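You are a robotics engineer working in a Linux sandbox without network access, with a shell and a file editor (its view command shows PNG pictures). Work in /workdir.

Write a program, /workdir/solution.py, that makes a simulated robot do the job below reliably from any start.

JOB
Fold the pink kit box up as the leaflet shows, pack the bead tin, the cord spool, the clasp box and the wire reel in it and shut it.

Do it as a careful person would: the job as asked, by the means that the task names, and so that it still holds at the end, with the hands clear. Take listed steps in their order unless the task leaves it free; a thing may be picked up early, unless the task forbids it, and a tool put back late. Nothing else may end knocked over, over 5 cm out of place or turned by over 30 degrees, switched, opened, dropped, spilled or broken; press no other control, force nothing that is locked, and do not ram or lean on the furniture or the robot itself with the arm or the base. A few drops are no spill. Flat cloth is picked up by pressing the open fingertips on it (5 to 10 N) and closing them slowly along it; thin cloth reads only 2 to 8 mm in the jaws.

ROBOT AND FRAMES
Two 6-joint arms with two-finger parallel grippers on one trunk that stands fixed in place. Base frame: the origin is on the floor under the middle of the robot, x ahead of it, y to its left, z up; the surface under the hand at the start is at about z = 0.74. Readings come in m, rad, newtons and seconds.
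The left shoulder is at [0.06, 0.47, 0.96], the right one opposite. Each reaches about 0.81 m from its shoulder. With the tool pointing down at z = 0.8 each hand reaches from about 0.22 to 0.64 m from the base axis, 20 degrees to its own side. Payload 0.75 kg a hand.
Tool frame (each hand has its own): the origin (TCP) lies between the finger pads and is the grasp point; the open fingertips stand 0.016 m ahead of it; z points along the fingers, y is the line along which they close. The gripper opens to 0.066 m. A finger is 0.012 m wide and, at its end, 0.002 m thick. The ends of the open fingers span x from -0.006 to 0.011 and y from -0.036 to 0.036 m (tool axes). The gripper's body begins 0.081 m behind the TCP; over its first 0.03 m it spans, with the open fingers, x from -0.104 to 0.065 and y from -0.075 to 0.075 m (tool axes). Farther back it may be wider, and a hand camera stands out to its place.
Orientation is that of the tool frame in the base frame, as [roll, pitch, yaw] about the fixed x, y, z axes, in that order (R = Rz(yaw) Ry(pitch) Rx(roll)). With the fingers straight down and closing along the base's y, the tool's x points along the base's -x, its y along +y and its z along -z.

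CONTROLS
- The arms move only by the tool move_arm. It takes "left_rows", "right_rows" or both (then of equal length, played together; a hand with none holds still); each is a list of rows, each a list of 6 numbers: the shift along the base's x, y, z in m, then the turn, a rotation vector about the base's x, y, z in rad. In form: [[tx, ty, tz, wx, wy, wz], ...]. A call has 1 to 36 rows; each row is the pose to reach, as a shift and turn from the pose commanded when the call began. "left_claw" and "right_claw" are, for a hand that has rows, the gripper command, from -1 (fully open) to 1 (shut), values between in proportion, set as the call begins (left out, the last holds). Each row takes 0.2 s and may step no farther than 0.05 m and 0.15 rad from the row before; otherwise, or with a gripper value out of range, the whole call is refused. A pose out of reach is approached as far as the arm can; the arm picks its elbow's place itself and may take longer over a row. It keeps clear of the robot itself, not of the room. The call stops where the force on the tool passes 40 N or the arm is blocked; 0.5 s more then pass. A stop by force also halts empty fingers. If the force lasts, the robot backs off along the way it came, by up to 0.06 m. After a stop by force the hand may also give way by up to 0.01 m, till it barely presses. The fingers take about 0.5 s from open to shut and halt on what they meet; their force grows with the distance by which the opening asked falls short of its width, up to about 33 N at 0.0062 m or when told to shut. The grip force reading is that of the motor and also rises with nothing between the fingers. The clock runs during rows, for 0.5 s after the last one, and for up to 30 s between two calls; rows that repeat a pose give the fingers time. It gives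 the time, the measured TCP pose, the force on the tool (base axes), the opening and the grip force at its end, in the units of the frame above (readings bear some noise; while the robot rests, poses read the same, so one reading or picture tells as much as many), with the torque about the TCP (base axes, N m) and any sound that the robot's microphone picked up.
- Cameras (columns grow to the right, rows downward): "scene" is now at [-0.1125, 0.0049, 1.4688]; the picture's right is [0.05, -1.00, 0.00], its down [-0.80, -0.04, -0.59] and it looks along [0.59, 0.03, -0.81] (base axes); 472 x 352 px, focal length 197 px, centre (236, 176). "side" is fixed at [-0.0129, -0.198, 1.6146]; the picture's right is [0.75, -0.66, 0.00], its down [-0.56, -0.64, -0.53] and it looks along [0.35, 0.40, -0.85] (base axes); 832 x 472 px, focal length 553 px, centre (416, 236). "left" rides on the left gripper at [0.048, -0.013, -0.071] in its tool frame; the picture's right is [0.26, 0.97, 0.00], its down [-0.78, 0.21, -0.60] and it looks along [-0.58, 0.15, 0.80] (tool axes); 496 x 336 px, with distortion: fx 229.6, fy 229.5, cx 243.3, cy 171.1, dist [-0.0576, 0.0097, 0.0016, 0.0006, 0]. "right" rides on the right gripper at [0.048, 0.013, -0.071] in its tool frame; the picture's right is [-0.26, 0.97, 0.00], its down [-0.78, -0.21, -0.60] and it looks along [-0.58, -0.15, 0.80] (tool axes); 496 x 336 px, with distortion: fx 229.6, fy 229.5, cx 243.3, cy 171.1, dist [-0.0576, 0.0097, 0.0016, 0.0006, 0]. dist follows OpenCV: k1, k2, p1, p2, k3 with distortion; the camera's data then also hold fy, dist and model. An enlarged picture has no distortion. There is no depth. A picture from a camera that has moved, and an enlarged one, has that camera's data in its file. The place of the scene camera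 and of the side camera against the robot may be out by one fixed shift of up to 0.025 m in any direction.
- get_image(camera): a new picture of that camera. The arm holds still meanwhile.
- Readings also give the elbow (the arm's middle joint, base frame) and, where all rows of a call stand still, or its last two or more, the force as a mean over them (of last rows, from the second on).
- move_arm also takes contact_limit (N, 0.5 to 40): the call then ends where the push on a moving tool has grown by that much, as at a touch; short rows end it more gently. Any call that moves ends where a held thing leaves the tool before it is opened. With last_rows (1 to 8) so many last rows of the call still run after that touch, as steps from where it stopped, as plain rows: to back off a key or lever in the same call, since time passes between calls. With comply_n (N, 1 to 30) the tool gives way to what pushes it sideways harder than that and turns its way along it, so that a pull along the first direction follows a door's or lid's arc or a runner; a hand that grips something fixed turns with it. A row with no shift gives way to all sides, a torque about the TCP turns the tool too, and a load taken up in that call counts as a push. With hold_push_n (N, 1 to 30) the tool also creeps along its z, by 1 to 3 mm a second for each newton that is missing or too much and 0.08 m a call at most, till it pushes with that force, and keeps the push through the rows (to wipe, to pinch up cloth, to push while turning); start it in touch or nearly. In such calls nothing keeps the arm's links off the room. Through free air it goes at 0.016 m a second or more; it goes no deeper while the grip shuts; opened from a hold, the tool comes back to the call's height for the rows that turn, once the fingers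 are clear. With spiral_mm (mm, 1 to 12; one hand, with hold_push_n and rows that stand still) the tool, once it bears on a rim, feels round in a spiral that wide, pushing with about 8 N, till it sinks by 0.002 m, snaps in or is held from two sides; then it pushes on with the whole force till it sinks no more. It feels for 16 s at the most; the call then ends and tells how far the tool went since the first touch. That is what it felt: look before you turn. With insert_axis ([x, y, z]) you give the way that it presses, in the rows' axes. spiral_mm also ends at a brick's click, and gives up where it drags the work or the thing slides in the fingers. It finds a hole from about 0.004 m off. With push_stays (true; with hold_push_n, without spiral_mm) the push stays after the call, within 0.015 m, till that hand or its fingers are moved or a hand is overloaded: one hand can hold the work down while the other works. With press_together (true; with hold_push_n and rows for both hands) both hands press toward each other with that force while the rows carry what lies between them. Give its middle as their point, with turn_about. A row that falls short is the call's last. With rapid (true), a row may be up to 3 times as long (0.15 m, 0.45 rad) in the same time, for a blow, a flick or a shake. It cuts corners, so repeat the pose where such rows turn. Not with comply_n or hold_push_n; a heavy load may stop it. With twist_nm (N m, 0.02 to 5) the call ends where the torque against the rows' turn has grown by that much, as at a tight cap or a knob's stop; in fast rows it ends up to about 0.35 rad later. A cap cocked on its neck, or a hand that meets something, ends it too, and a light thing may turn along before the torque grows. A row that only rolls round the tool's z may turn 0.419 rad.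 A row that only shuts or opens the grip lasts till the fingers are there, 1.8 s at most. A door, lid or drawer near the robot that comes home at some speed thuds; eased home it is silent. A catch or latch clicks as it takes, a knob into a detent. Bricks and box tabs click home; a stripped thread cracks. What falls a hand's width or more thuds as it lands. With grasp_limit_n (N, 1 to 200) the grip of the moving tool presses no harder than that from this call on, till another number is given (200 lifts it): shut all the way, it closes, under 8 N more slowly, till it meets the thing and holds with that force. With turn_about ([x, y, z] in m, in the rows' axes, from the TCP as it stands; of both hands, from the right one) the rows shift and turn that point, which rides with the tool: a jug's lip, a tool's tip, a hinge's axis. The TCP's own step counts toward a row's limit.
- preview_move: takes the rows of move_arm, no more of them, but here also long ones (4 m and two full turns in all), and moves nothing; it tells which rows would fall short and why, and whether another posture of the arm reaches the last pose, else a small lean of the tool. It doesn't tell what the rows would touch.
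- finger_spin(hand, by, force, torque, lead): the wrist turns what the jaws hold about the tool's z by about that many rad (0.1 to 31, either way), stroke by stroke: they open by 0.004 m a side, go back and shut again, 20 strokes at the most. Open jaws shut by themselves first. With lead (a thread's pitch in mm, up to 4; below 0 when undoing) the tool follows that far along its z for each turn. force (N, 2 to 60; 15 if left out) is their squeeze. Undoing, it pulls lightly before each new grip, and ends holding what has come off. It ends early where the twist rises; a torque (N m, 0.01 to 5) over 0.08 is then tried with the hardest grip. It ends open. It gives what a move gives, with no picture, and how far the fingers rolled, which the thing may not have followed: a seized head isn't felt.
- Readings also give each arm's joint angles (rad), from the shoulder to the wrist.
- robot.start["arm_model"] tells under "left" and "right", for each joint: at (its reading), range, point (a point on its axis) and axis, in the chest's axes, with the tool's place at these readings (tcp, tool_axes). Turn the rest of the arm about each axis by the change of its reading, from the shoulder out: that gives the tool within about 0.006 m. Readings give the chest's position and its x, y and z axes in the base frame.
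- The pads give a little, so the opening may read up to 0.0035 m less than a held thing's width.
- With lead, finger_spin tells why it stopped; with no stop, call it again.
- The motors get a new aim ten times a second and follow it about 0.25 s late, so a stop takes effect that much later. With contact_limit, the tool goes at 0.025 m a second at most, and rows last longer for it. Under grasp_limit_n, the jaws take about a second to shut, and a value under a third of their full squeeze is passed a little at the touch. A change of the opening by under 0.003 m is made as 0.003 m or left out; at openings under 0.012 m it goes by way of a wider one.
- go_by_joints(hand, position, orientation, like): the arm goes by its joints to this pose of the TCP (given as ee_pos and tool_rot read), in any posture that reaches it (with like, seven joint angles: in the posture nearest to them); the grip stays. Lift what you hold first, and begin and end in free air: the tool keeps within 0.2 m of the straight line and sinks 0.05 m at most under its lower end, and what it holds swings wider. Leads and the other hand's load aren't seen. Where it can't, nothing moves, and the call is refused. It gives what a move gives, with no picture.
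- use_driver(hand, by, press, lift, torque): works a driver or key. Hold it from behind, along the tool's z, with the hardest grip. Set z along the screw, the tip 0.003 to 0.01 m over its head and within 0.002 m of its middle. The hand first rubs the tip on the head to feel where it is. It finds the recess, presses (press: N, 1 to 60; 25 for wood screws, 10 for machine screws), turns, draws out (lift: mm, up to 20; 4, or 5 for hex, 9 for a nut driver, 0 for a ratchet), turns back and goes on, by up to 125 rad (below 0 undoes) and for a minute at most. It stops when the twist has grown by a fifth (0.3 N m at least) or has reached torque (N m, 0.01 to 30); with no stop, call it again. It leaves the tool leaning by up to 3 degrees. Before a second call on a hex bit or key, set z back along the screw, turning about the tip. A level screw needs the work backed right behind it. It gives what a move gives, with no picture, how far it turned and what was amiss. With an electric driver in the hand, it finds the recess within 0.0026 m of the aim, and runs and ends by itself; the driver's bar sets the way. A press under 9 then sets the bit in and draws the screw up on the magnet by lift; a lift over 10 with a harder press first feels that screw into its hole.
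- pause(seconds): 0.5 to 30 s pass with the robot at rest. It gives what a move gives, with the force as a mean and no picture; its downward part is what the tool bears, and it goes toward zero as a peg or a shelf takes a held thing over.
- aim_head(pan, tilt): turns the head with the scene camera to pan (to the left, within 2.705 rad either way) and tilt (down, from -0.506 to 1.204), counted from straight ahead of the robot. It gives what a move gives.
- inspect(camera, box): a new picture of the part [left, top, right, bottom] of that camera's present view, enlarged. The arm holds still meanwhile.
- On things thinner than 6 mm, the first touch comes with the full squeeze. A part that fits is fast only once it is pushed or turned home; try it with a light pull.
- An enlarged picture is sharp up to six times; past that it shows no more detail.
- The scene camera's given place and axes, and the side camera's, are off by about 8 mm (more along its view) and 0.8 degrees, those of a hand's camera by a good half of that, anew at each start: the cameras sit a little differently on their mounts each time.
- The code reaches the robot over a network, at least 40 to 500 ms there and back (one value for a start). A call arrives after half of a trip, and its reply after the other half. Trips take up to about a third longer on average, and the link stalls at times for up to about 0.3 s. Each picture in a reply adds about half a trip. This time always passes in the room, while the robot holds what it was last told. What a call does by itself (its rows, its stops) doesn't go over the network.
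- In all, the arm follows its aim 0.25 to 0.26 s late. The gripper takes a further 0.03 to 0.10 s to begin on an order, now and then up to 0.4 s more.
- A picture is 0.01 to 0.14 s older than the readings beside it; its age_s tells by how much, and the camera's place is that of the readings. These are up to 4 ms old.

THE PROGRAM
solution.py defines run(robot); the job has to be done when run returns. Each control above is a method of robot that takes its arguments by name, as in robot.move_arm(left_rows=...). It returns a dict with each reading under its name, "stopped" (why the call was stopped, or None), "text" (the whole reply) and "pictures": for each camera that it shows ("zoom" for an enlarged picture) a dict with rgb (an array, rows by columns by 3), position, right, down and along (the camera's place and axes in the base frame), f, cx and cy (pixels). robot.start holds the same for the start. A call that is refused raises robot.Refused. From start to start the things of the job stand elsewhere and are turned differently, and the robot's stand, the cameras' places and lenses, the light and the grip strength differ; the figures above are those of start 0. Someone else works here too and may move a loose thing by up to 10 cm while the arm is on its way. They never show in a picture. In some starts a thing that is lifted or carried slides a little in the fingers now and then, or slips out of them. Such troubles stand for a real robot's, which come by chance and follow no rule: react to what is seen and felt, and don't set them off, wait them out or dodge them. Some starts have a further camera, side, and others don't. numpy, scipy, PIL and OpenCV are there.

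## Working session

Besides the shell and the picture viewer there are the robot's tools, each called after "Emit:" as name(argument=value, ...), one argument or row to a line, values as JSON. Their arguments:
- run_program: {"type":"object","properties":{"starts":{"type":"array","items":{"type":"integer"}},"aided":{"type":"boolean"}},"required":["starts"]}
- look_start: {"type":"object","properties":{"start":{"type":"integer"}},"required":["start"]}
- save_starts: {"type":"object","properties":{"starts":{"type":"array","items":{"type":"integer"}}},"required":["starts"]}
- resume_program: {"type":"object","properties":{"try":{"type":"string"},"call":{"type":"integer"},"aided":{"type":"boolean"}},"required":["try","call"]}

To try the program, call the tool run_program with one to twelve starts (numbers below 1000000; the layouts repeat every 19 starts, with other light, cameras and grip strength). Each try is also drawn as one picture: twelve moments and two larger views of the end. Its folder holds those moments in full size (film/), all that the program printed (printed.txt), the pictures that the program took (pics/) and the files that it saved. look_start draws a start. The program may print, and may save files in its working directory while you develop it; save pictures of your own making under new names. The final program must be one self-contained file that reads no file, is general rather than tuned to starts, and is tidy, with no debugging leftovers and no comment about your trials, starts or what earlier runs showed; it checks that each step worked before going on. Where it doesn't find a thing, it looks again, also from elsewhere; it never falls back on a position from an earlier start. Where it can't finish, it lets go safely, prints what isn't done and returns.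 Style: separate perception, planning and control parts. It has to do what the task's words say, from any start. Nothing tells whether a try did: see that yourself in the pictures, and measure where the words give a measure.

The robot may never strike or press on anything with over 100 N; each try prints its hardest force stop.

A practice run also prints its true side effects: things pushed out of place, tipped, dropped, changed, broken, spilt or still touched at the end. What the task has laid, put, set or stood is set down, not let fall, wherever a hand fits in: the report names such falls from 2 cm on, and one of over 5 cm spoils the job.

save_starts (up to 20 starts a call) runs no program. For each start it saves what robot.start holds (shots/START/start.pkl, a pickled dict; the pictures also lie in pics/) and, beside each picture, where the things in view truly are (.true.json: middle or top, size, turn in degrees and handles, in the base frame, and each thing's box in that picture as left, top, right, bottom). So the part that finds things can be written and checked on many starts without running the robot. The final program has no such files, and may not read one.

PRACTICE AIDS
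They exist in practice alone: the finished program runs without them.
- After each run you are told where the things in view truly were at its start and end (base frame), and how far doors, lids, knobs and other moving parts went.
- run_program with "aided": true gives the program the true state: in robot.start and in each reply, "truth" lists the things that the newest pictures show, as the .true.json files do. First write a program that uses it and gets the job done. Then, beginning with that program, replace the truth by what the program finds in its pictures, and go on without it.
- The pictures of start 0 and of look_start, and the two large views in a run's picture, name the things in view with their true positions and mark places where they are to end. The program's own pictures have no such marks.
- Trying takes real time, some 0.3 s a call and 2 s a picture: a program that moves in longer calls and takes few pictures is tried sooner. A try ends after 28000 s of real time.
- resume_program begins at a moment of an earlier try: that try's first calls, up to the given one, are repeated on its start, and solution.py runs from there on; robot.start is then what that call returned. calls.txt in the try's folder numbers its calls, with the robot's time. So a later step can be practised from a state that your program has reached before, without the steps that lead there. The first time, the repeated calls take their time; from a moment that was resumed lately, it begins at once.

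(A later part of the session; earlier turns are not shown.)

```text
truly, parts that move: pink kit box front wall turns from 90 (shut) to 0 (open) degrees: -0 at the start, -0 to 91.4 on the way, 89.4 at the end; pink kit box wall top turns from 90 (shut) to 0 (open) degrees: -0 at the start, -0 to 97.9 on the way, 82.6 at the end; pink kit box inner wall turns from 90 (shut) to 0 (open) degrees: 0 at the start, 0 to 99.9 on the way, 96.4 at the end; pink kit box right front ear turns from 90 (shut) to 0 (open) degrees: -0 at the start, -27.9 to 152.8 on the way, 89.6 at the end; pink kit box right side turns from 90 (shut) to 0 (open) degrees: 0 at the start, 0 to 146.5 on the way, 89.2 at the end; pink kit box left front ear turns from 90 (shut) to 0 (open) degrees: -0 at the start, -27.9 to 159.6 on the way, 89.6 at the end; pink kit box left side turns from 90 (shut) to 0 (open) degrees: 0 at the start, -0.2 to 146.6 on the way, 89.2 at the end; pink kit box back wall turns from 90 (shut) to 0 (open) degrees: -0 at the start, -0.9 to 90.6 on the way, 87.3 at the end
The box is folded, packed and shut.

start 416: the program ran to its end; ended at 1095 s after 601 calls; force stops 0; side effects: kit board was pushed out of place; picture: runs/098_start416/film.png
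truly, at the start (base frame, m): pink kit box middle [0.297, 0.116, 0.741], turned -114.0 degrees; bead tin middle [0.377, -0.111, 0.759], turned 38.0 degrees; pink kit box inside top [0.298, 0.116, 0.743], turned -114.0 degrees; cord spool middle [0.313, -0.16, 0.759], turned 38.0 degrees; clasp box middle [0.362, -0.224, 0.759], turned 38.0 degrees; wire reel middle [0.426, -0.175, 0.758], turned 38.0 degrees; pink kit box back wall middle [0.384, 0.078, 0.741], turned to -0.0 degrees (shut 90.0, open 0.0); pink kit box right back ear middle [0.339, -0.022, 0.741], turned to 0.0 degrees (shut 90.0, open 0.0); pink kit box right side middle [0.252, 0.015, 0.741], turned to 0.0 degrees (shut 90.0, open 0.0); pink kit box lid middle [0.466, 0.042, 0.741], turned to -0.0 degrees (shut 90.0, open 0.0); goods board middle [0.37, -0.168, 0.745], turned 38.0 degrees; pink kit box left back ear middle [0.427, 0.179, 0.741], turned to 0.0 degrees (shut 90.0, open 0.0); pink kit box left side middle [0.341, 0.217, 0.741], turned to 0.0 degrees (shut 90.0, open 0.0); pink kit box right lid wing middle [0.429, -0.051, 0.741], turned to 0.0 degrees (shut 90.0, open 0.0); pink kit box front wall middle [0.209, 0.155, 0.741], turned to -0.0 degrees (shut 90.0, open 0.0); pink kit box left lid wing middle [0.509, 0.132, 0.741], turned to 0.0 degrees (shut 90.0, open 0.0)
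truly, at the end (base frame, m): pink kit box middle [0.343, 0.023, 0.741], turned 1.0 degrees; bead tin middle [0.309, 0.056, 0.752], turned 132.0 degrees; pink kit box inside top [0.342, 0.024, 0.743], turned 1.0 degrees; cord spool middle [0.378, 0.058, 0.752], turned 130.0 degrees; clasp box middle [0.377, 0.001, 0.752], turned 92.0 degrees; wire reel middle [0.308, 0.003, 0.751], turned 130.0 degrees; goods board middle [0.403, -0.38, 0.745], turned 40.0 degrees; pink kit box lid flap middle [0.341, 0.096, 0.92], turned to 52.7 degrees (shut 90.0, open 0.0); pink kit box lid middle [0.341, 0.119, 0.843], turned to 46.3 degrees (shut 90.0, open 0.0); pink kit box left lid wing middle [0.259, 0.1, 0.845], turned to 88.9 degrees (shut 90.0, open 0.0); pink kit box right lid wing middle [0.424, 0.102, 0.845], turned to 87.5 degrees (shut 90.0, open 0.0); pink kit box back wall middle [0.341, 0.11, 0.759], turned to 49.0 degrees (shut 90.0, open 0.0); pink kit box left back ear middle [0.281, 0.091, 0.766], turned to 86.8 degrees (shut 90.0, open 0.0); kit box leaflet middle [0.629, 0.535, 0.873], turned -107.0 degrees; pink kit box right back ear middle [0.402, 0.092, 0.766], turned to 88.6 degrees (shut 90.0, open 0.0); pink kit box wall top middle [0.343, -0.046, 0.789], turned to 80.0 degrees (shut 90.0, open 0.0)
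truly, parts that move: pink kit box back wall turns from 90 (shut) to 0 (open) degrees: -0 at the start, -1.9 to 90.6 on the way, 49 at the end; pink kit box right back ear turns from 90 (shut) to 0 (open) degrees: 0 at the start, -27.6 to 155.2 on the way, 88.6 at the end; pink kit box right side turns from 90 (shut) to 0 (open) degrees: 0 at the start, 0 to 146.1 on the way, 88.7 at the end; pink kit box lid turns from 90 (shut) to 0 (open) degrees: -0 at the start, -0.4 to 85.3 on the way, 46.3 at the end; pink kit box left back ear turns from 90 (shut) to 0 (open) degrees: 0 at the start, -23.9 to 149.2 on the way, 86.8 at the end; pink kit box left side turns from 90 (shut) to 0 (open) degrees: 0 at the start, -0.2 to 144.7 on the way, 88.7 at the end; pink kit box right lid wing turns from 90 (shut) to 0 (open) degrees: 0 at the start, 0 to 151.5 on the way, 87.5 at the end; pink kit box front wall turns from 90 (shut) to 0 (open) degrees: -0 at the start, -0 to 91.7 on the way, 89.5 at the end
Trouble trying to shut the lid: the box was not found as it should be
Trouble trying to shut the lid: the lid has sprung open
Trouble trying to shut the lid: the lid has sprung open
Trouble trying to shut the lid: the lid has sprung open
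Not done: shut the lid; put the goods board back; leave the lid shut

start 417: the program ran to its end; ended at 988 s after 553 calls; force stops 0; side effects: none; picture: runs/098_start417/film.png
truly, at the start (base frame, m): pink kit box middle [0.343, -0.031, 0.741], turned -59.0 degrees; bead tin middle [0.384, -0.364, 0.759], turned -99.0 degrees; pink kit box inside top [0.345, -0.031, 0.743], turned -59.0 degrees; cord spool middle [0.396, -0.285, 0.759], turned -99.0 degrees; clasp box middle [0.317, -0.273, 0.759], turned -99.0 degrees; wire reel middle [0.305, -0.352, 0.758], turned -99.0 degrees; pink kit box front wall middle [0.261, -0.08, 0.741], turned to -0.0 degrees (shut 90.0, open 0.0); pink kit box wall top middle [0.238, -0.094, 0.741], turned to -0.0 degrees (shut 90.0, open 0.0); pink kit box inner wall middle [0.216, -0.107, 0.741], turned to -0.0 degrees (shut 90.0, open 0.0); pink kit box left front ear middle [0.203, 0.013, 0.741], turned to -0.0 degrees (shut 90.0, open 0.0); pink kit box left side middle [0.287, 0.063, 0.741], turned to 0.0 degrees (shut 90.0, open 0.0); pink kit box right front ear middle [0.316, -0.176, 0.741], turned to -0.0 degrees (shut 90.0, open 0.0); pink kit box right side middle [0.4, -0.126, 0.741], turned to 0.0 degrees (shut 90.0, open 0.0); pink kit box back wall middle [0.425, 0.017, 0.741], turned to -0.0 degrees (shut 90.0, open 0.0); pink kit box left back ear middle [0.369, 0.111, 0.741], turned to 0.0 degrees (shut 90.0, open 0.0); pink kit box right back ear middle [0.481, -0.078, 0.741], turned to 0.0 degrees (shut 90.0, open 0.0)
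truly, at the end (base frame, m): pink kit box middle [0.337, 0.029, 0.741], turned 1.0 degrees; bead tin middle [0.372, 0.006, 0.752], turned -9.0 degrees; pink kit box inside top [0.337, 0.03, 0.743], turned 1.0 degrees; cord spool middle [0.303, 0.059, 0.752], turned -9.0 degrees; clasp box middle [0.37, 0.061, 0.752], turned -89.0 degrees; wire reel middle [0.305, 0.005, 0.751], turned -8.0 degrees; pink kit box left back ear middle [0.275, 0.096, 0.765], turned to 89.5 degrees (shut 90.0, open 0.0); pink kit box back wall middle [0.336, 0.101, 0.765], turned to 87.3 degrees (shut 90.0, open 0.0); goods board middle [0.354, -0.325, 0.745], turned -100.0 degrees; pink kit box right back ear middle [0.396, 0.098, 0.765], turned to 89.5 degrees (shut 90.0, open 0.0); pink kit box lid middle [0.337, 0.036, 0.788], turned to 92.8 degrees (shut 90.0, open 0.0); pink kit box left lid wing middle [0.255, 0.031, 0.771], turned to 90.2 degrees (shut 90.0, open 0.0); pink kit box left side middle [0.25, 0.027, 0.765], turned to 89.2 degrees (shut 90.0, open 0.0); pink kit box right lid wing middle [0.42, 0.035, 0.771], turned to 88.2 degrees (shut 90.0, open 0.0); pink kit box right side middle [0.424, 0.031, 0.765], turned to 89.2 degrees (shut 90.0, open 0.0); pink kit box wall top middle [0.339, -0.04, 0.789], turned to 83.0 degrees (shut 90.0, open 0.0)
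truly, parts that move: pink kit box front wall turns from 90 (shut) to 0 (open) degrees: -0 at the start, -0 to 90.9 on the way, 89.4 at the end; pink kit box wall top turns from 90 (shut) to 0 (open) degrees: -0 at the start, -0.1 to 98.4 on the way, 83 at the end; pink kit box inner wall turns from 90 (shut) to 0 (open) degrees: -0 at the start, -0 to 99.9 on the way, 96.1 at the end; pink kit box left front ear turns from 90 (shut) to 0 (open) degrees: -0 at the start, -34.4 to 157.3 on the way, 89.6 at the end; pink kit box left side turns from 90 (shut) to 0 (open) degrees: 0 at the start, -0.1 to 148.1 on the way, 89.2 at the end; pink kit box right front ear turns from 90 (shut) to 0 (open) degrees: -0 at the start, -34.1 to 151.4 on the way, 89.6 at the end; pink kit box right side turns from 90 (shut) to 0 (open) degrees: 0 at the start, 0 to 148.1 on the way, 89.2 at the end; pink kit box back wall turns from 90 (shut) to 0 (open) degrees: -0 at the start, -1.6 to 90.6 on the way, 87.3 at the end
The box is folded, packed and shut.

start 418: the program ran to its end; ended at 1125 s after 556 calls; force stops 0; side effects: none; picture: runs/098_start418/film.png
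truly, at the start (base frame, m): pink kit box middle [0.274, 0.224, 0.741], turned -113.0 degrees; bead tin middle [0.432, -0.053, 0.759], turned -35.0 degrees; pink kit box inside top [0.275, 0.223, 0.743], turned -113.0 degrees; cord spool middle [0.366, -0.008, 0.759], turned -35.0 degrees; clasp box middle [0.32, -0.073, 0.759], turned -35.0 degrees; wire reel middle [0.386, -0.119, 0.758], turned -35.0 degrees; goods board middle [0.376, -0.063, 0.745], turned -35.0 degrees; pink kit box back wall middle [0.361, 0.187, 0.741], turned to -0.0 degrees (shut 90.0, open 0.0); pink kit box right back ear middle [0.319, 0.086, 0.741], turned to 0.0 degrees (shut 90.0, open 0.0); pink kit box right side middle [0.231, 0.122, 0.741], turned to 0.0 degrees (shut 90.0, open 0.0); pink kit box right lid wing middle [0.409, 0.06, 0.741], turned to 0.0 degrees (shut 90.0, open 0.0); pink kit box lid middle [0.445, 0.153, 0.741], turned to -0.0 degrees (shut 90.0, open 0.0); pink kit box front wall middle [0.186, 0.261, 0.741], turned to -0.0 degrees (shut 90.0, open 0.0); pink kit box left back ear middle [0.403, 0.289, 0.741], turned to 0.0 degrees (shut 90.0, open 0.0); pink kit box left side middle [0.316, 0.326, 0.741], turned to 0.0 degrees (shut 90.0, open 0.0); pink kit box wall top middle [0.161, 0.271, 0.741], turned to -0.0 degrees (shut 90.0, open 0.0)
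truly, at the end (base frame, m): pink kit box middle [0.34, 0.132, 0.741], turned 0.0 degrees; bead tin middle [0.373, 0.165, 0.752], turned 56.0 degrees; pink kit box inside top [0.34, 0.134, 0.743], turned 0.0 degrees; cord spool middle [0.305, 0.166, 0.752], turned 56.0 degrees; clasp box middle [0.309, 0.106, 0.752], turned 92.0 degrees; wire reel middle [0.375, 0.113, 0.751], turned 55.0 degrees; pink kit box left back ear middle [0.28, 0.2, 0.765], turned to 89.4 degrees (shut 90.0, open 0.0); pink kit box back wall middle [0.34, 0.205, 0.765], turned to 87.3 degrees (shut 90.0, open 0.0); pink kit box lid middle [0.34, 0.139, 0.788], turned to 93.0 degrees (shut 90.0, open 0.0); pink kit box left lid wing middle [0.258, 0.136, 0.77], turned to 88.0 degrees (shut 90.0, open 0.0); pink kit box right back ear middle [0.401, 0.2, 0.765], turned to 89.4 degrees (shut 90.0, open 0.0); pink kit box left side middle [0.253, 0.132, 0.765], turned to 89.2 degrees (shut 90.0, open 0.0); pink kit box right lid wing middle [0.423, 0.136, 0.77], turned to 88.4 degrees (shut 90.0, open 0.0); pink kit box wall top middle [0.34, 0.063, 0.789], turned to 83.0 degrees (shut 90.0, open 0.0); pink kit box right side middle [0.427, 0.132, 0.765], turned to 89.2 degrees (shut 90.0, open 0.0); pink kit box lid flap middle [0.34, 0.072, 0.769], turned to 86.6 degrees (shut 90.0, open 0.0)
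truly, parts that move: pink kit box back wall turns from 90 (shut) to 0 (open) degrees: -0 at the start, -0.9 to 90.6 on the way, 87.3 at the end; pink kit box right back ear turns from 90 (shut) to 0 (open) degrees: 0 at the start, -27.9 to 149.7 on the way, 89.4 at the end; pink kit box right side turns from 90 (shut) to 0 (open) degrees: 0 at the start, 0 to 146.5 on the way, 89.2 at the end; pink kit box right lid wing turns from 90 (shut) to 0 (open) degrees: 0 at the start, 0 to 150.8 on the way, 88.4 at the end; pink kit box lid turns from 90 (shut) to 0 (open) degrees: -0 at the start, -0.1 to 93 on the way, 93 at the end; pink kit box front wall turns from 90 (shut) to 0 (open) degrees: -0 at the start, -0 to 91 on the way, 89.4 at the end; pink kit box left back ear turns from 90 (shut) to 0 (open) degrees: 0 at the start, -25.7 to 143.7 on the way, 89.4 at the end; pink kit box left side turns from 90 (shut) to 0 (open) degrees: 0 at the start, -0.2 to 145.4 on the way, 89.2 at the end
The box is folded, packed and shut.

start 419: the program ran to its end; ended at 1209 s after 587 calls; force stops 0; side effects: kit board was pushed out of place; picture: runs/098_start419/film.png
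truly, at the start (base frame, m): pink kit box middle [0.273, 0.038, 0.741], turned -82.0 degrees; bead tin middle [0.328, -0.274, 0.759], turned -139.0 degrees; pink kit box inside top [0.275, 0.038, 0.743], turned -82.0 degrees; cord spool middle [0.388, -0.222, 0.759], turned -139.0 degrees; clasp box middle [0.336, -0.162, 0.759], turned -139.0 degrees; wire reel middle [0.276, -0.214, 0.758], turned -139.0 degrees; goods board middle [0.332, -0.218, 0.745], turned -139.0 degrees; pink kit box back wall middle [0.368, 0.052, 0.741], turned to -0.0 degrees (shut 90.0, open 0.0); pink kit box right side middle [0.289, -0.071, 0.741], turned to 0.0 degrees (shut 90.0, open 0.0); pink kit box front wall middle [0.179, 0.025, 0.741], turned to -0.0 degrees (shut 90.0, open 0.0); pink kit box left side middle [0.258, 0.147, 0.741], turned to 0.0 degrees (shut 90.0, open 0.0); pink kit box right back ear middle [0.382, -0.057, 0.741], turned to 0.0 degrees (shut 90.0, open 0.0); pink kit box wall top middle [0.152, 0.021, 0.741], turned to -0.0 degrees (shut 90.0, open 0.0); pink kit box left back ear middle [0.352, 0.16, 0.741], turned to 0.0 degrees (shut 90.0, open 0.0); pink kit box right front ear middle [0.192, -0.084, 0.741], turned to -0.0 degrees (shut 90.0, open 0.0); pink kit box left front ear middle [0.161, 0.133, 0.741], turned to -0.0 degrees (shut 90.0, open 0.0)
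truly, at the end (base frame, m): pink kit box middle [0.345, -0.034, 0.741], turned 1.0 degrees; bead tin middle [0.38, -0.057, 0.752], turned -47.0 degrees; pink kit box inside top [0.345, -0.033, 0.743], turned 1.0 degrees; cord spool middle [0.313, -0.053, 0.752], turned -47.0 degrees; clasp box middle [0.315, -0.001, 0.752], turned -88.0 degrees; wire reel middle [0.38, 0.0, 0.751], turned -49.0 degrees; goods board middle [0.391, -0.389, 0.745], turned -138.0 degrees; pink kit box lid flap middle [0.344, 0.101, 0.915], turned to 64.5 degrees (shut 90.0, open 0.0); kit box leaflet middle [0.559, 0.494, 0.873], turned -82.0 degrees; pink kit box lid middle [0.344, 0.091, 0.839], turned to 21.9 degrees (shut 90.0, open 0.0); pink kit box left lid wing middle [0.257, 0.075, 0.848], turned to 75.3 degrees (shut 90.0, open 0.0); pink kit box wall top middle [0.346, -0.103, 0.789], turned to 82.9 degrees (shut 90.0, open 0.0); pink kit box left front ear middle [0.289, -0.103, 0.766], turned to 89.9 degrees (shut 90.0, open 0.0); pink kit box front wall middle [0.346, -0.106, 0.765], turned to 89.4 degrees (shut 90.0, open 0.0); pink kit box inner wall middle [0.346, -0.099, 0.766], turned to 96.1 degrees (shut 90.0, open 0.0); pink kit box right lid wing middle [0.426, 0.077, 0.848], turned to 90.5 degrees (shut 90.0, open 0.0)
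truly, parts that move: pink kit box back wall turns from 90 (shut) to 0 (open) degrees: -0 at the start, -1.7 to 90.9 on the way, 48.1 at the end; pink kit box right side turns from 90 (shut) to 0 (open) degrees: 0 at the start, 0 to 147.1 on the way, 88.9 at the end; pink kit box front wall turns from 90 (shut) to 0 (open) degrees: -0 at the start, -0 to 90.7 on the way, 89.4 at the end; pink kit box left side turns from 90 (shut) to 0 (open) degrees: 0 at the start, -0.1 to 148 on the way, 88.7 at the end; pink kit box right back ear turns from 90 (shut) to 0 (open) degrees: 0 at the start, -29.2 to 153.5 on the way, 90.4 at the end; pink kit box wall top turns from 90 (shut) to 0 (open) degrees: -0 at the start, -0.1 to 98 on the way, 82.9 at the end; pink kit box left back ear turns from 90 (shut) to 0 (open) degrees: 0 at the start, -33.8 to 140.8 on the way, 85.6 at the end; pink kit box right front ear turns from 90 (shut) to 0 (open) degrees: -0 at the start, -29.2 to 153.8 on the way, 89.6 at the end
Trouble trying to shut the lid: the lid is stuck
Trouble trying to shut the lid: the box was not found as it should be
Trouble trying to shut the lid: the lid has sprung open
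Trouble trying to shut the lid: the box was not found as it should be
Trouble trying to shut the lid: the lid has sprung open
Trouble trying to shut the lid: the box was not found as it should be
Trouble trying to shut the lid: the lid has sprung open
Not done: shut the lid; put the goods board back; leave the lid shut
```

```bash
cd /workdir; cp solution.py dev/final_098.py; cp -r dev/src dev/src_098; ls runs/098_start416 runs/098_start416/pics | tail -40; tail -60 runs/098_start416/calls.txt | cut -c1-160
```

```text
554_zoom.json
554_zoom.png
555_zoom.json
555_zoom.png
557_right.json
557_right.png
563_zoom.json
563_zoom.png
570_zoom.json
570_zoom.png
571_zoom.json
571_zoom.png
572_zoom.json
572_zoom.png
574_zoom.json
574_zoom.png
581_zoom.json
581_zoom.png
591_zoom.json
591_zoom.png
604_zoom.json
604_zoom.png
619_zoom.json
619_zoom.png
621_zoom.json
621_zoom.png
622_zoom.json
622_zoom.png
623_zoom.json
623_zoom.png
624_zoom.json
624_zoom.png
632_zoom.json
632_zoom.png
639_zoom.json
639_zoom.png
646_zoom.json
646_zoom.png
653_zoom.json
653_zoom.png
542 1007.0 s move_arm
543 1008.7 s move_arm
544 1010.3 s move_arm
545 1012.9 s move_arm
546 1014.1 s move_arm
547 1015.4 s move_arm
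548 1017.4 s move_arm
549 1018.4 s move_arm
550 1021.1 s move_arm
551 1021.9 s move_arm
552 1027.3 s move_arm
553 1027.4 s inspect
554 1029.1 s move_arm
555 1029.9 s move_arm
556 1031.2 s move_arm
557 1032.4 s move_arm
558 1033.2 s move_arm
559 1039.8 s pause
560 1041.4 s move_arm
561 1044.8 s move_arm
562 1046.0 s move_arm
563 1047.1 s move_arm
564 1048.4 s go_by_joints
565 1049.6 s move_arm
566 1051.4 s move_arm
567 1052.8 s go_by_joints
568 1052.9 s inspect
569 1056.3 s move_arm
570 1056.4 s inspect
571 1056.7 s inspect
572 1056.9 s inspect
573 1057.1 s inspect
574 1058.3 s move_arm
575 1060.2 s move_arm
576 1061.5 s go_by_joints
577 1063.1 s move_arm
578 1065.8 s move_arm
579 1067.1 s go_by_joints
580 1067.2 s inspect
581 1069.4 s move_arm
582 1071.2 s move_arm
583 1072.5 s go_by_joints
584 1073.5 s move_arm
585 1075.2 s move_arm
586 1076.5 s go_by_joints
587 1076.5 s inspect
588 1078.7 s move_arm
589 1080.5 s move_arm
590 1081.9 s go_by_joints
591 1082.9 s move_arm
592 1084.5 s move_arm
593 1085.8 s go_by_joints
594 1085.9 s inspect
595 1088.0 s move_arm
596 1089.8 s move_arm
597 1091.2 s go_by_joints
598 1092.2 s move_arm
599 1093.8 s move_arm
600 1095.1 s go_by_joints
601 1095.2 s inspect
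```

```bash
cd /workdir; cat dev/src/65_look.py dev/src/45_see_box.py; cat dev/pc.py
```

```text
# ======================================================================== keeping track of things


class Bench:
    """What is known of the things on the table, and how to look for them."""

    def __init__(self, body):
        self.body = body
        self.box = self.board = self.board_home = self.others = None
        self.goods = {}
        self.shots = {side: [] for side in SIDES}
        self.random = np.random.default_rng(0)

    def spot(self, x, y):
        """A point on the table that is given from the robot, as the cameras have it."""
        return np.array([x, y]) + np.mean([arm.model.error[3:5] for arm in self.body.arms.values()], axis=0)

    def box_at(self, x, y, yaw):
        """The box as it would lie at a place that is given from the robot, with its yaw in degrees."""
        return Box(*self.spot(x, y), yaw * DEG, self.box.angles)

    def expect(self, angles):
        """Takes angles in degrees as the guess for the next look."""
        self.box = self.box.folded({name: angle * DEG for name, angle in angles.items()})

    def angle(self, *creases):
        """The sum of some creases' angles, in degrees."""
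        return sum(self.box.angles[name] for name in creases) / DEG

    def blank_rim(self, box):
        flat = np.pad(OUTLINE, ((0, 0), (0, 1)))
        views = [self.body.look(box.on("floor", flat[half])) for half in (flat[:, 0] < 0.13, flat[:, 0] > 0.1)]
        return [np.vstack(rays) for rays in zip(*map(card_rim, views))]

    def see_blank(self):
        rough = find_blank(self.body.look())
        box = rough and place_blank(self.blank_rim(rough), self.body.scene, rough)
        require(box, "the flat box was not found")
        self.box = box

    def see_box(self, *creases, least=0.55, pitch=0):
        """Finds the box anew, and the angles of some creases, looking farther afield if need be.

        A box whose front is raised by pitch looks like a level one does to a camera that is swung back by as much.
        """
        box = self.box
        for margin in (0.03, 0.15, 0.03, 0.03):
            guess, view = box, self.body.look(np.vstack(box_solids(box)), margin)
            view.position, view.axes, _ = swung(Way(view.position, view.axes), box.at(FAR_END, 0, 0),
                                                -pitch * box.axes[:, 1])
            box, agreement = fit_box(view, guess, creases)
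            if margin < 0.1 and agreement > least and box.distance(guess) < 0.025:
                self.box = box
                return
        raise Failed("the box was not found as it should be")

    def check_box(self):
        """Makes sure that the box still lies where the hands are about to meet it."""
        before = self.box
        self.see_box()
        require(self.box.distance(before) < 0.008, "the box has moved")

    def see_ears(self, side):
        ears = [f"{side} {end} ear" for end in ("front", "back")]
        view = self.body.look([self.box.at(x, 70 * SIDES[side], 45) for x in (-100, 100)])
        self.box = self.box.folded({ear: ear_angle(view, self.box, ear) for ear in ears})

    def see_board(self):
        for guess in [self.board] * bool(self.board) + [None]:
            guess = guess or find_board(self.body.look(), self.box)
            board, agreement = fit_board(self.body.look(board_solid(guess), 0.04), guess, self.box)
            if agreement > 0.6 and np.linalg.norm(board.xy - guess.xy) < 0.035:
                self.board = board
                return
        raise Failed("the goods board was not found")

    def search(self):
        """Points with pictures round them: the board and the box, the table near them, then by the hand's camera."""
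        likely = [self.board.xy, self.box.origin[:2]]
        for centre in likely + [self.spot(x, y) for y in (-0.3, -0.1, -0.5, 0.1) for x in (0.3, 0.47)]:
            yield centre, self.body.look([np.append(centre, BOARD_TOP)], 0.125)
        for centre in likely:
            way = reaching(self.body.arms["right"].model, np.append(centre - [0.04, 0], TABLE + 0.14))
            if way:
                self.body.hover("right", way, OPEN)
                view = self.body.look_down("right")
                self.body.park("right", at=AWAY)
                yield centre, view

    def see_goods(self):
        self.goods = {}
        for centre, view in self.search():
            for name in GOODS:
                good = name not in self.goods and find_good(view, name, centre, 0.14, BOARD_TOP)
                if good:
                    self.goods[name] = settled(view, good, self.board, self.box)
            if len(self.goods) == len(GOODS):
                return
        raise Failed("not found: the " + ", the ".join(name for name in GOODS if name not in self.goods))

    def see_good_below(self, name):
        view, before = self.body.look_down("right"), self.goods[name]
        good = find_good(view, name, before.xy, 0.06, before.foot)
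        require(good and np.linalg.norm(good.xy - before.xy) < 0.012, f"the {name} has moved")
        self.goods[name] = good


# ======================================================================== perception: the folded box, board and goods

SLABS = {name: np.vstack([panel.corners + EZ * CARD / 2, panel.corners - EZ * CARD / 2])
         for name, panel in PANELS.items()}
# Bands of radii in millimetres on a round good's top: where its colour is, and two where it is not.
BANDS = {"bead tin": ((13.3, 15.7), (10, 12), (17, 19)), "cord spool": ((13, 19), (0, 11), (21, 24)),
         "wire reel": ((14.5, 21), (0, 12), (23, 26))}


def silhouette(view, solids):
    """How much of each pixel is covered by convex solids, given by their corners."""
    rows, columns = view.rgb.shape[:2]
    mask = np.zeros((2 * rows, 2 * columns), np.uint8)
    for corners in solids:
        pixels = np.clip(2 * view.project(corners) - 0.5, -1e5, 1e5)
        cv2.fillConvexPoly(mask, cv2.convexHull(np.int32(np.round(16 * pixels))), 255, cv2.LINE_AA, 4)
    return cv2.resize(cv2.erode(mask, None), (columns, rows), interpolation=cv2.INTER_AREA) / np.float32(255)


def box_solids(box):
    return [box.on(name, slab) for name, slab in SLABS.items()]


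def block(place, length, width, height):
    corners = np.array(list(itertools.product((-length / 2, length / 2), (-width / 2, width / 2), (0, height))))
    return corners @ turn(EZ * place.yaw).T + [*place.xy, place.foot]


def board_solid(place):
    return block(place, 2 * BOARD_HALF, 2 * BOARD_HALF, BOARD_TOP - TABLE)


def outline_agreement(view, solids, evidence):
    """1 if the evidence is positive just inside the solids' outline and negative just outside, and 0 if it is alike."""
    mask = silhouette(view, solids)
    kernel = np.ones((2 * int(8 * MM / view.pixel_size(solids[0][0])) + 1,) * 2)
    inner, outer = (np.vdot(band, evidence) / (np.vdot(band, np.abs(evidence)) + 0.05 * band.sum() + 1)
                    for band in (mask - cv2.erode(mask, kernel), cv2.dilate(mask, kernel) - mask))
    return (inner - outer) / 2


def climb(score, x, steps):
    """Pattern search for the highest score near x."""
    best = score(x)
    for step in steps:
        for _ in range(12):
            start = x
            for move in [*np.eye(len(x)) * step, *np.eye(len(x)) * -step, None]:
                trial = x + (x - start if move is None else move)
                value = score(trial)
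                if value > best:
                    x, best = trial, value
            if x is start:
                break
    return x


def fit_box(view, guess, creases):
    """The box's place and the angles of some creases, from its outline against the table, and how well that agrees.

    What the outline does not show stays as it was guessed.
    """
    evidence = card_evidence(*channels(view.rgb))
    pixel_area = (view.pixel_size(guess.origin) / MM) ** 2
    units = np.r_[MM, MM, 0.4 * DEG, [0.4 * DEG if name in ("back wall", "lid") else DEG for name in creases]]
    start = np.r_[guess.x, guess.y, guess.yaw, [guess.angles[name] for name in creases]]

    def box_of(x):
        values = start + x * units
        return Box(*values[:3], guess.angles | dict(zip(creases, values[3:])))

    def score(x):
        cover = np.vdot(silhouette(view, box_solids(box_of(x))), evidence)
        return pixel_area * cover - 25 * np.log1p(np.abs(x) / 4).sum()
    near = climb(score, np.zeros(len(start)), (16, 4))
    tried = itertools.product(np.arange(0, 110, 2 + 3 * len(creases)) * DEG, repeat=len(creases))
    far = max((np.r_[near[:3], (angles - start[3:]) / units[3:]] for angles in tried), key=score)
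    box = box_of(max((climb(score, x, (8, 3, 1, 0.4)) for x in (near, far)), key=score))
    return box, outline_agreement(view, box_solids(box), evidence)


def ear_angle(view, box, ear):
    """How far an ear of a standing side is folded, from the flutes that show along its upper edge."""
    green, panel = channels(view.rgb, 0.6)[1], PANELS[ear]
    flutes = cv2.GaussianBlur(np.abs(green - cv2.medianBlur(green, 5)), (0, 0), 1.5 * MM / view.pixel_size(box.origin))
    edge = panel.pivot + MM * (np.outer(np.arange(10, 42, 2), panel.outward) + 21 * np.sign(panel.pivot[1]) * EY)

    def score(angle):
        pixels = view.project(box.folded({ear: angle}).on(ear, edge)) - 0.5
        return np.sqrt(map_coordinates(flutes, pixels.T[::-1], order=1)).mean()
    return max(np.arange(-40, 130, 2) * DEG, key=score)


def best_match(evidence, grid, shapes):
    """The place and score of the best fit in a picture from above; shapes maps yaws to masks inside and outside."""
    matches = []
    for yaw, (inside, *outside) in shapes.items():
        means = [cv2.filter2D(evidence, -1, np.float32(mask / mask.sum()), borderType=cv2.BORDER_CONSTANT)
                 for mask in (inside, *outside)]
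        score = means[0] - np.mean(means[1:], axis=0)
        peak = np.unravel_index(score.argmax(), score.shape)
        matches.append((Place(grid[peak][:2], yaw), score[peak]))
    return max(matches, key=lambda match: match[1])


def oblongs(length, width, margin, yaws):
    """Masks of an oblong and of a margin round it, in pixels, for each yaw."""
    reach = int(np.hypot(length, width) / 2 + 1.5 * margin) + 1
    points = np.dstack(np.mgrid[-reach:reach + 1, -reach:reach + 1])
    beyond = {yaw: (np.abs(points @ turn(EZ * yaw)[:2, :2]) - [length / 2, width / 2]).max(-1) for yaw in yaws}
    return {yaw: (off < 0, (off > 0) & (off < margin)) for yaw, off in beyond.items()}


def board_evidence(view, box):
    """Like card_evidence, but without the box and without vivid colours."""
    r, g, b = channels(view.rgb)
    evidence = card_evidence(r, g, b) * (r < 1.7 * g)
    return evidence * (1 - cv2.dilate(silhouette(view, box_solids(box)), None))


def find_board(view, box):
    """Rough place of the goods board in a wide picture."""
    pitch = 5 * MM
    top, grid = view.from_above(board_evidence(view, box), (0.4, -0.15), (0.28, 0.45), pitch, BOARD_TOP)
    return best_match(top, grid, oblongs(*[2 * BOARD_HALF / pitch] * 2, 4, np.arange(-45, 45, 6) * DEG))[0]


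def fit_board(view, guess, box):
    """The goods board's place, refined from a guess, and how well its outline agrees."""
    evidence = board_evidence(view, box)

    def place_of(x):
        return Place(guess.xy + x[:2] * MM, guess.yaw + x[2] * DEG)
    board = place_of(climb(lambda x: np.vdot(silhouette(view, [board_solid(place_of(x))]), evidence),
                           np.zeros(3), (8, 3, 1)))
    return board, outline_agreement(view, [board_solid(board)], evidence)


def good_evidence(name, top):
    """Where a picture from above, at a millimetre a pixel, has a good's colour; the tin's is a thin teal ring."""
    r, g, b = np.log(channels(top, 0.6) + 8)
    if name == "bead tin":
        return ramp(cv2.morphologyEx(g - r, cv2.MORPH_TOPHAT, np.ones((6, 6))), 0.01, 0.07) * ramp(b - r, 0.4, 0.25)
    if name == "cord spool":
        return ramp(np.minimum(r, g) - b, 0.25, 0.55) * ramp(r - g, 0.5, 0.35)
    if name == "wire reel":
        return ramp(b - r, 0.15, 0.35) * ramp(g - r, 0, 0.1)
    purple = ramp(b - g, 0.15, 0.3) * ramp(r - g, 0, 0.1) * ramp(b - r, -0.1, 0) * np.exp(b)
    return ramp(purple / (cv2.dilate(cv2.blur(purple, (5, 5)), np.ones((21, 21))) + 10), 0.4, 0.8)


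def find_good(view, name, centre, half, foot):
    """Place of a good near a point, taken to stand at the height foot, or None."""
    top, grid = view.from_above(view.rgb, centre, (half, half), MM, foot + GOODS_HEIGHT)
    if name in BANDS:
        radius = np.hypot(*np.mgrid[-26:27, -26:27])
        shapes = {0.0: [(radius >= inner) & (radius < outer) for inner, outer in BANDS[name]]}
    else:
        shapes = oblongs(*GOODS[name], 4, np.arange(-90, 90, 3) * DEG)
    place, score = best_match(np.float32(good_evidence(name, top)), grid, shapes)
    return place._replace(foot=foot) if score > 0.4 else None


def settled(view, good, board, box):
    """A good's place moved along the camera's ray onto what it stands on: the board, the box's floor or the table."""
    for foot, corners in ((BOARD_TOP, board_solid(board)[[0, 2, 6, 4]]),
                          (FLOOR, box.on("floor", PANELS["floor"].corners)), (TABLE, None)):
        ray = np.append(good.xy, good.foot + GOODS_HEIGHT) - view.position
        point = view.position + ray * (foot + GOODS_HEIGHT - view.position[2]) / ray[2]
        if corners is None or within(corners, point[None]):
            return Place(point[:2], good.yaw, foot)


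def other_things(view, box, board):
    """Points on the table that are covered or hidden by light things other than the box and the board."""
    known = cv2.dilate(silhouette(view, box_solids(box) + [board_solid(board)]), np.ones((9, 9)))
    top, grid = view.from_above(card_evidence(*channels(view.rgb)) - known, (0.6, 0), (0.3, 0.7), 0.01, TABLE)
    return grid[cv2.morphologyEx(np.uint8(top > 0.5), cv2.MORPH_OPEN, np.ones((3, 3))) > 0][:, :2]


exec(open('/workdir/dev/data.py').read())
# pc.py RUN call ... (film frames as fNN)
if os.path.exists("/workdir/dev/m.png"): os.remove("/workdir/dev/m.png")
ims=[];L=[];w=380
for a in sys.argv[1:]:
    if 'start' in a: run=a;P=callpics(a)
    elif a[0]=='w': w=int(a[1:])
    else:
        f=glob.glob(f'/workdir/runs/{run}/film/{a[1:]}_*')[0] if a[0]=='f' else P[max(k for k in P if k<=int(a))]
        ims.append(np.array(Image.open(f).convert('RGB')));L.append(run[-3:]+' '+a)
sheet(ims,min(len(ims),1140//w),w,L)
```

```bash
cd /workdir; grep inspect runs/098_start416/calls.txt | tail -13 | tr '\n' ';'; echo; sed -n 520,553p runs/098_start416/calls.txt | tr '\n' ';'; echo; grep inspect runs/098_start419/calls.txt | tail -24| tr '\n' ';'; ls runs/098_start416/film
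```

```text
524 970.0 s inspect;531 980.4 s inspect;541 1004.4 s inspect;553 1027.4 s inspect;568 1052.9 s inspect;570 1056.4 s inspect;571 1056.7 s inspect;572 1056.9 s inspect;573 1057.1 s inspect;580 1067.2 s inspect;587 1076.5 s inspect;594 1085.9 s inspect;601 1095.2 s inspect;
520 964.8 s inspect;521 965.0 s inspect;522 965.6 s inspect;523 969.9 s move_arm;524 970.0 s inspect;525 971.6 s move_arm;526 973.6 s move_arm;527 975.5 s move_arm;528 977.4 s move_arm;529 979.3 s move_arm;530 980.3 s move_arm;531 980.4 s inspect;532 986.0 s move_arm;533 988.6 s move_arm;534 993.6 s move_arm;535 994.6 s move_arm;536 995.4 s move_arm;537 998.0 s move_arm;538 1000.9 s move_arm;539 1002.7 s move_arm;540 1004.3 s move_arm;541 1004.4 s inspect;542 1007.0 s move_arm;543 1008.7 s move_arm;544 1010.3 s move_arm;545 1012.9 s move_arm;546 1014.1 s move_arm;547 1015.4 s move_arm;548 1017.4 s move_arm;549 1018.4 s move_arm;550 1021.1 s move_arm;551 1021.9 s move_arm;552 1027.3 s move_arm;553 1027.4 s inspect;
501 1051.1 s inspect;507 1063.2 s inspect;508 1063.7 s inspect;509 1064.5 s inspect;511 1069.5 s inspect;518 1081.3 s inspect;528 1107.7 s inspect;529 1108.8 s inspect;530 1109.6 s inspect;537 1127.1 s inspect;538 1129.2 s inspect;539 1130.7 s inspect;540 1132.2 s inspect;553 1153.3 s inspect;554 1155.2 s inspect;555 1156.8 s inspect;556 1158.2 s inspect;569 1178.8 s inspect;570 1180.8 s inspect;571 1182.2 s inspect;572 1183.6 s inspect;585 1204.8 s inspect;586 1206.9 s inspect;587 1208.5 s inspect;00_0s.png
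01_33s.png
02_88s.png
03_126s.png
04_171s.png
05_256s.png
06_363s.png
07_566s.png
08_661s.png
09_776s.png
10_958s.png
11_1095s.png
```

```bash
cd /workdir; python3 dev/pc.py 098_start416 531 541 553 568 571 601 098_start419 518 528 529 530 538 587
```

```text
(no output)
```

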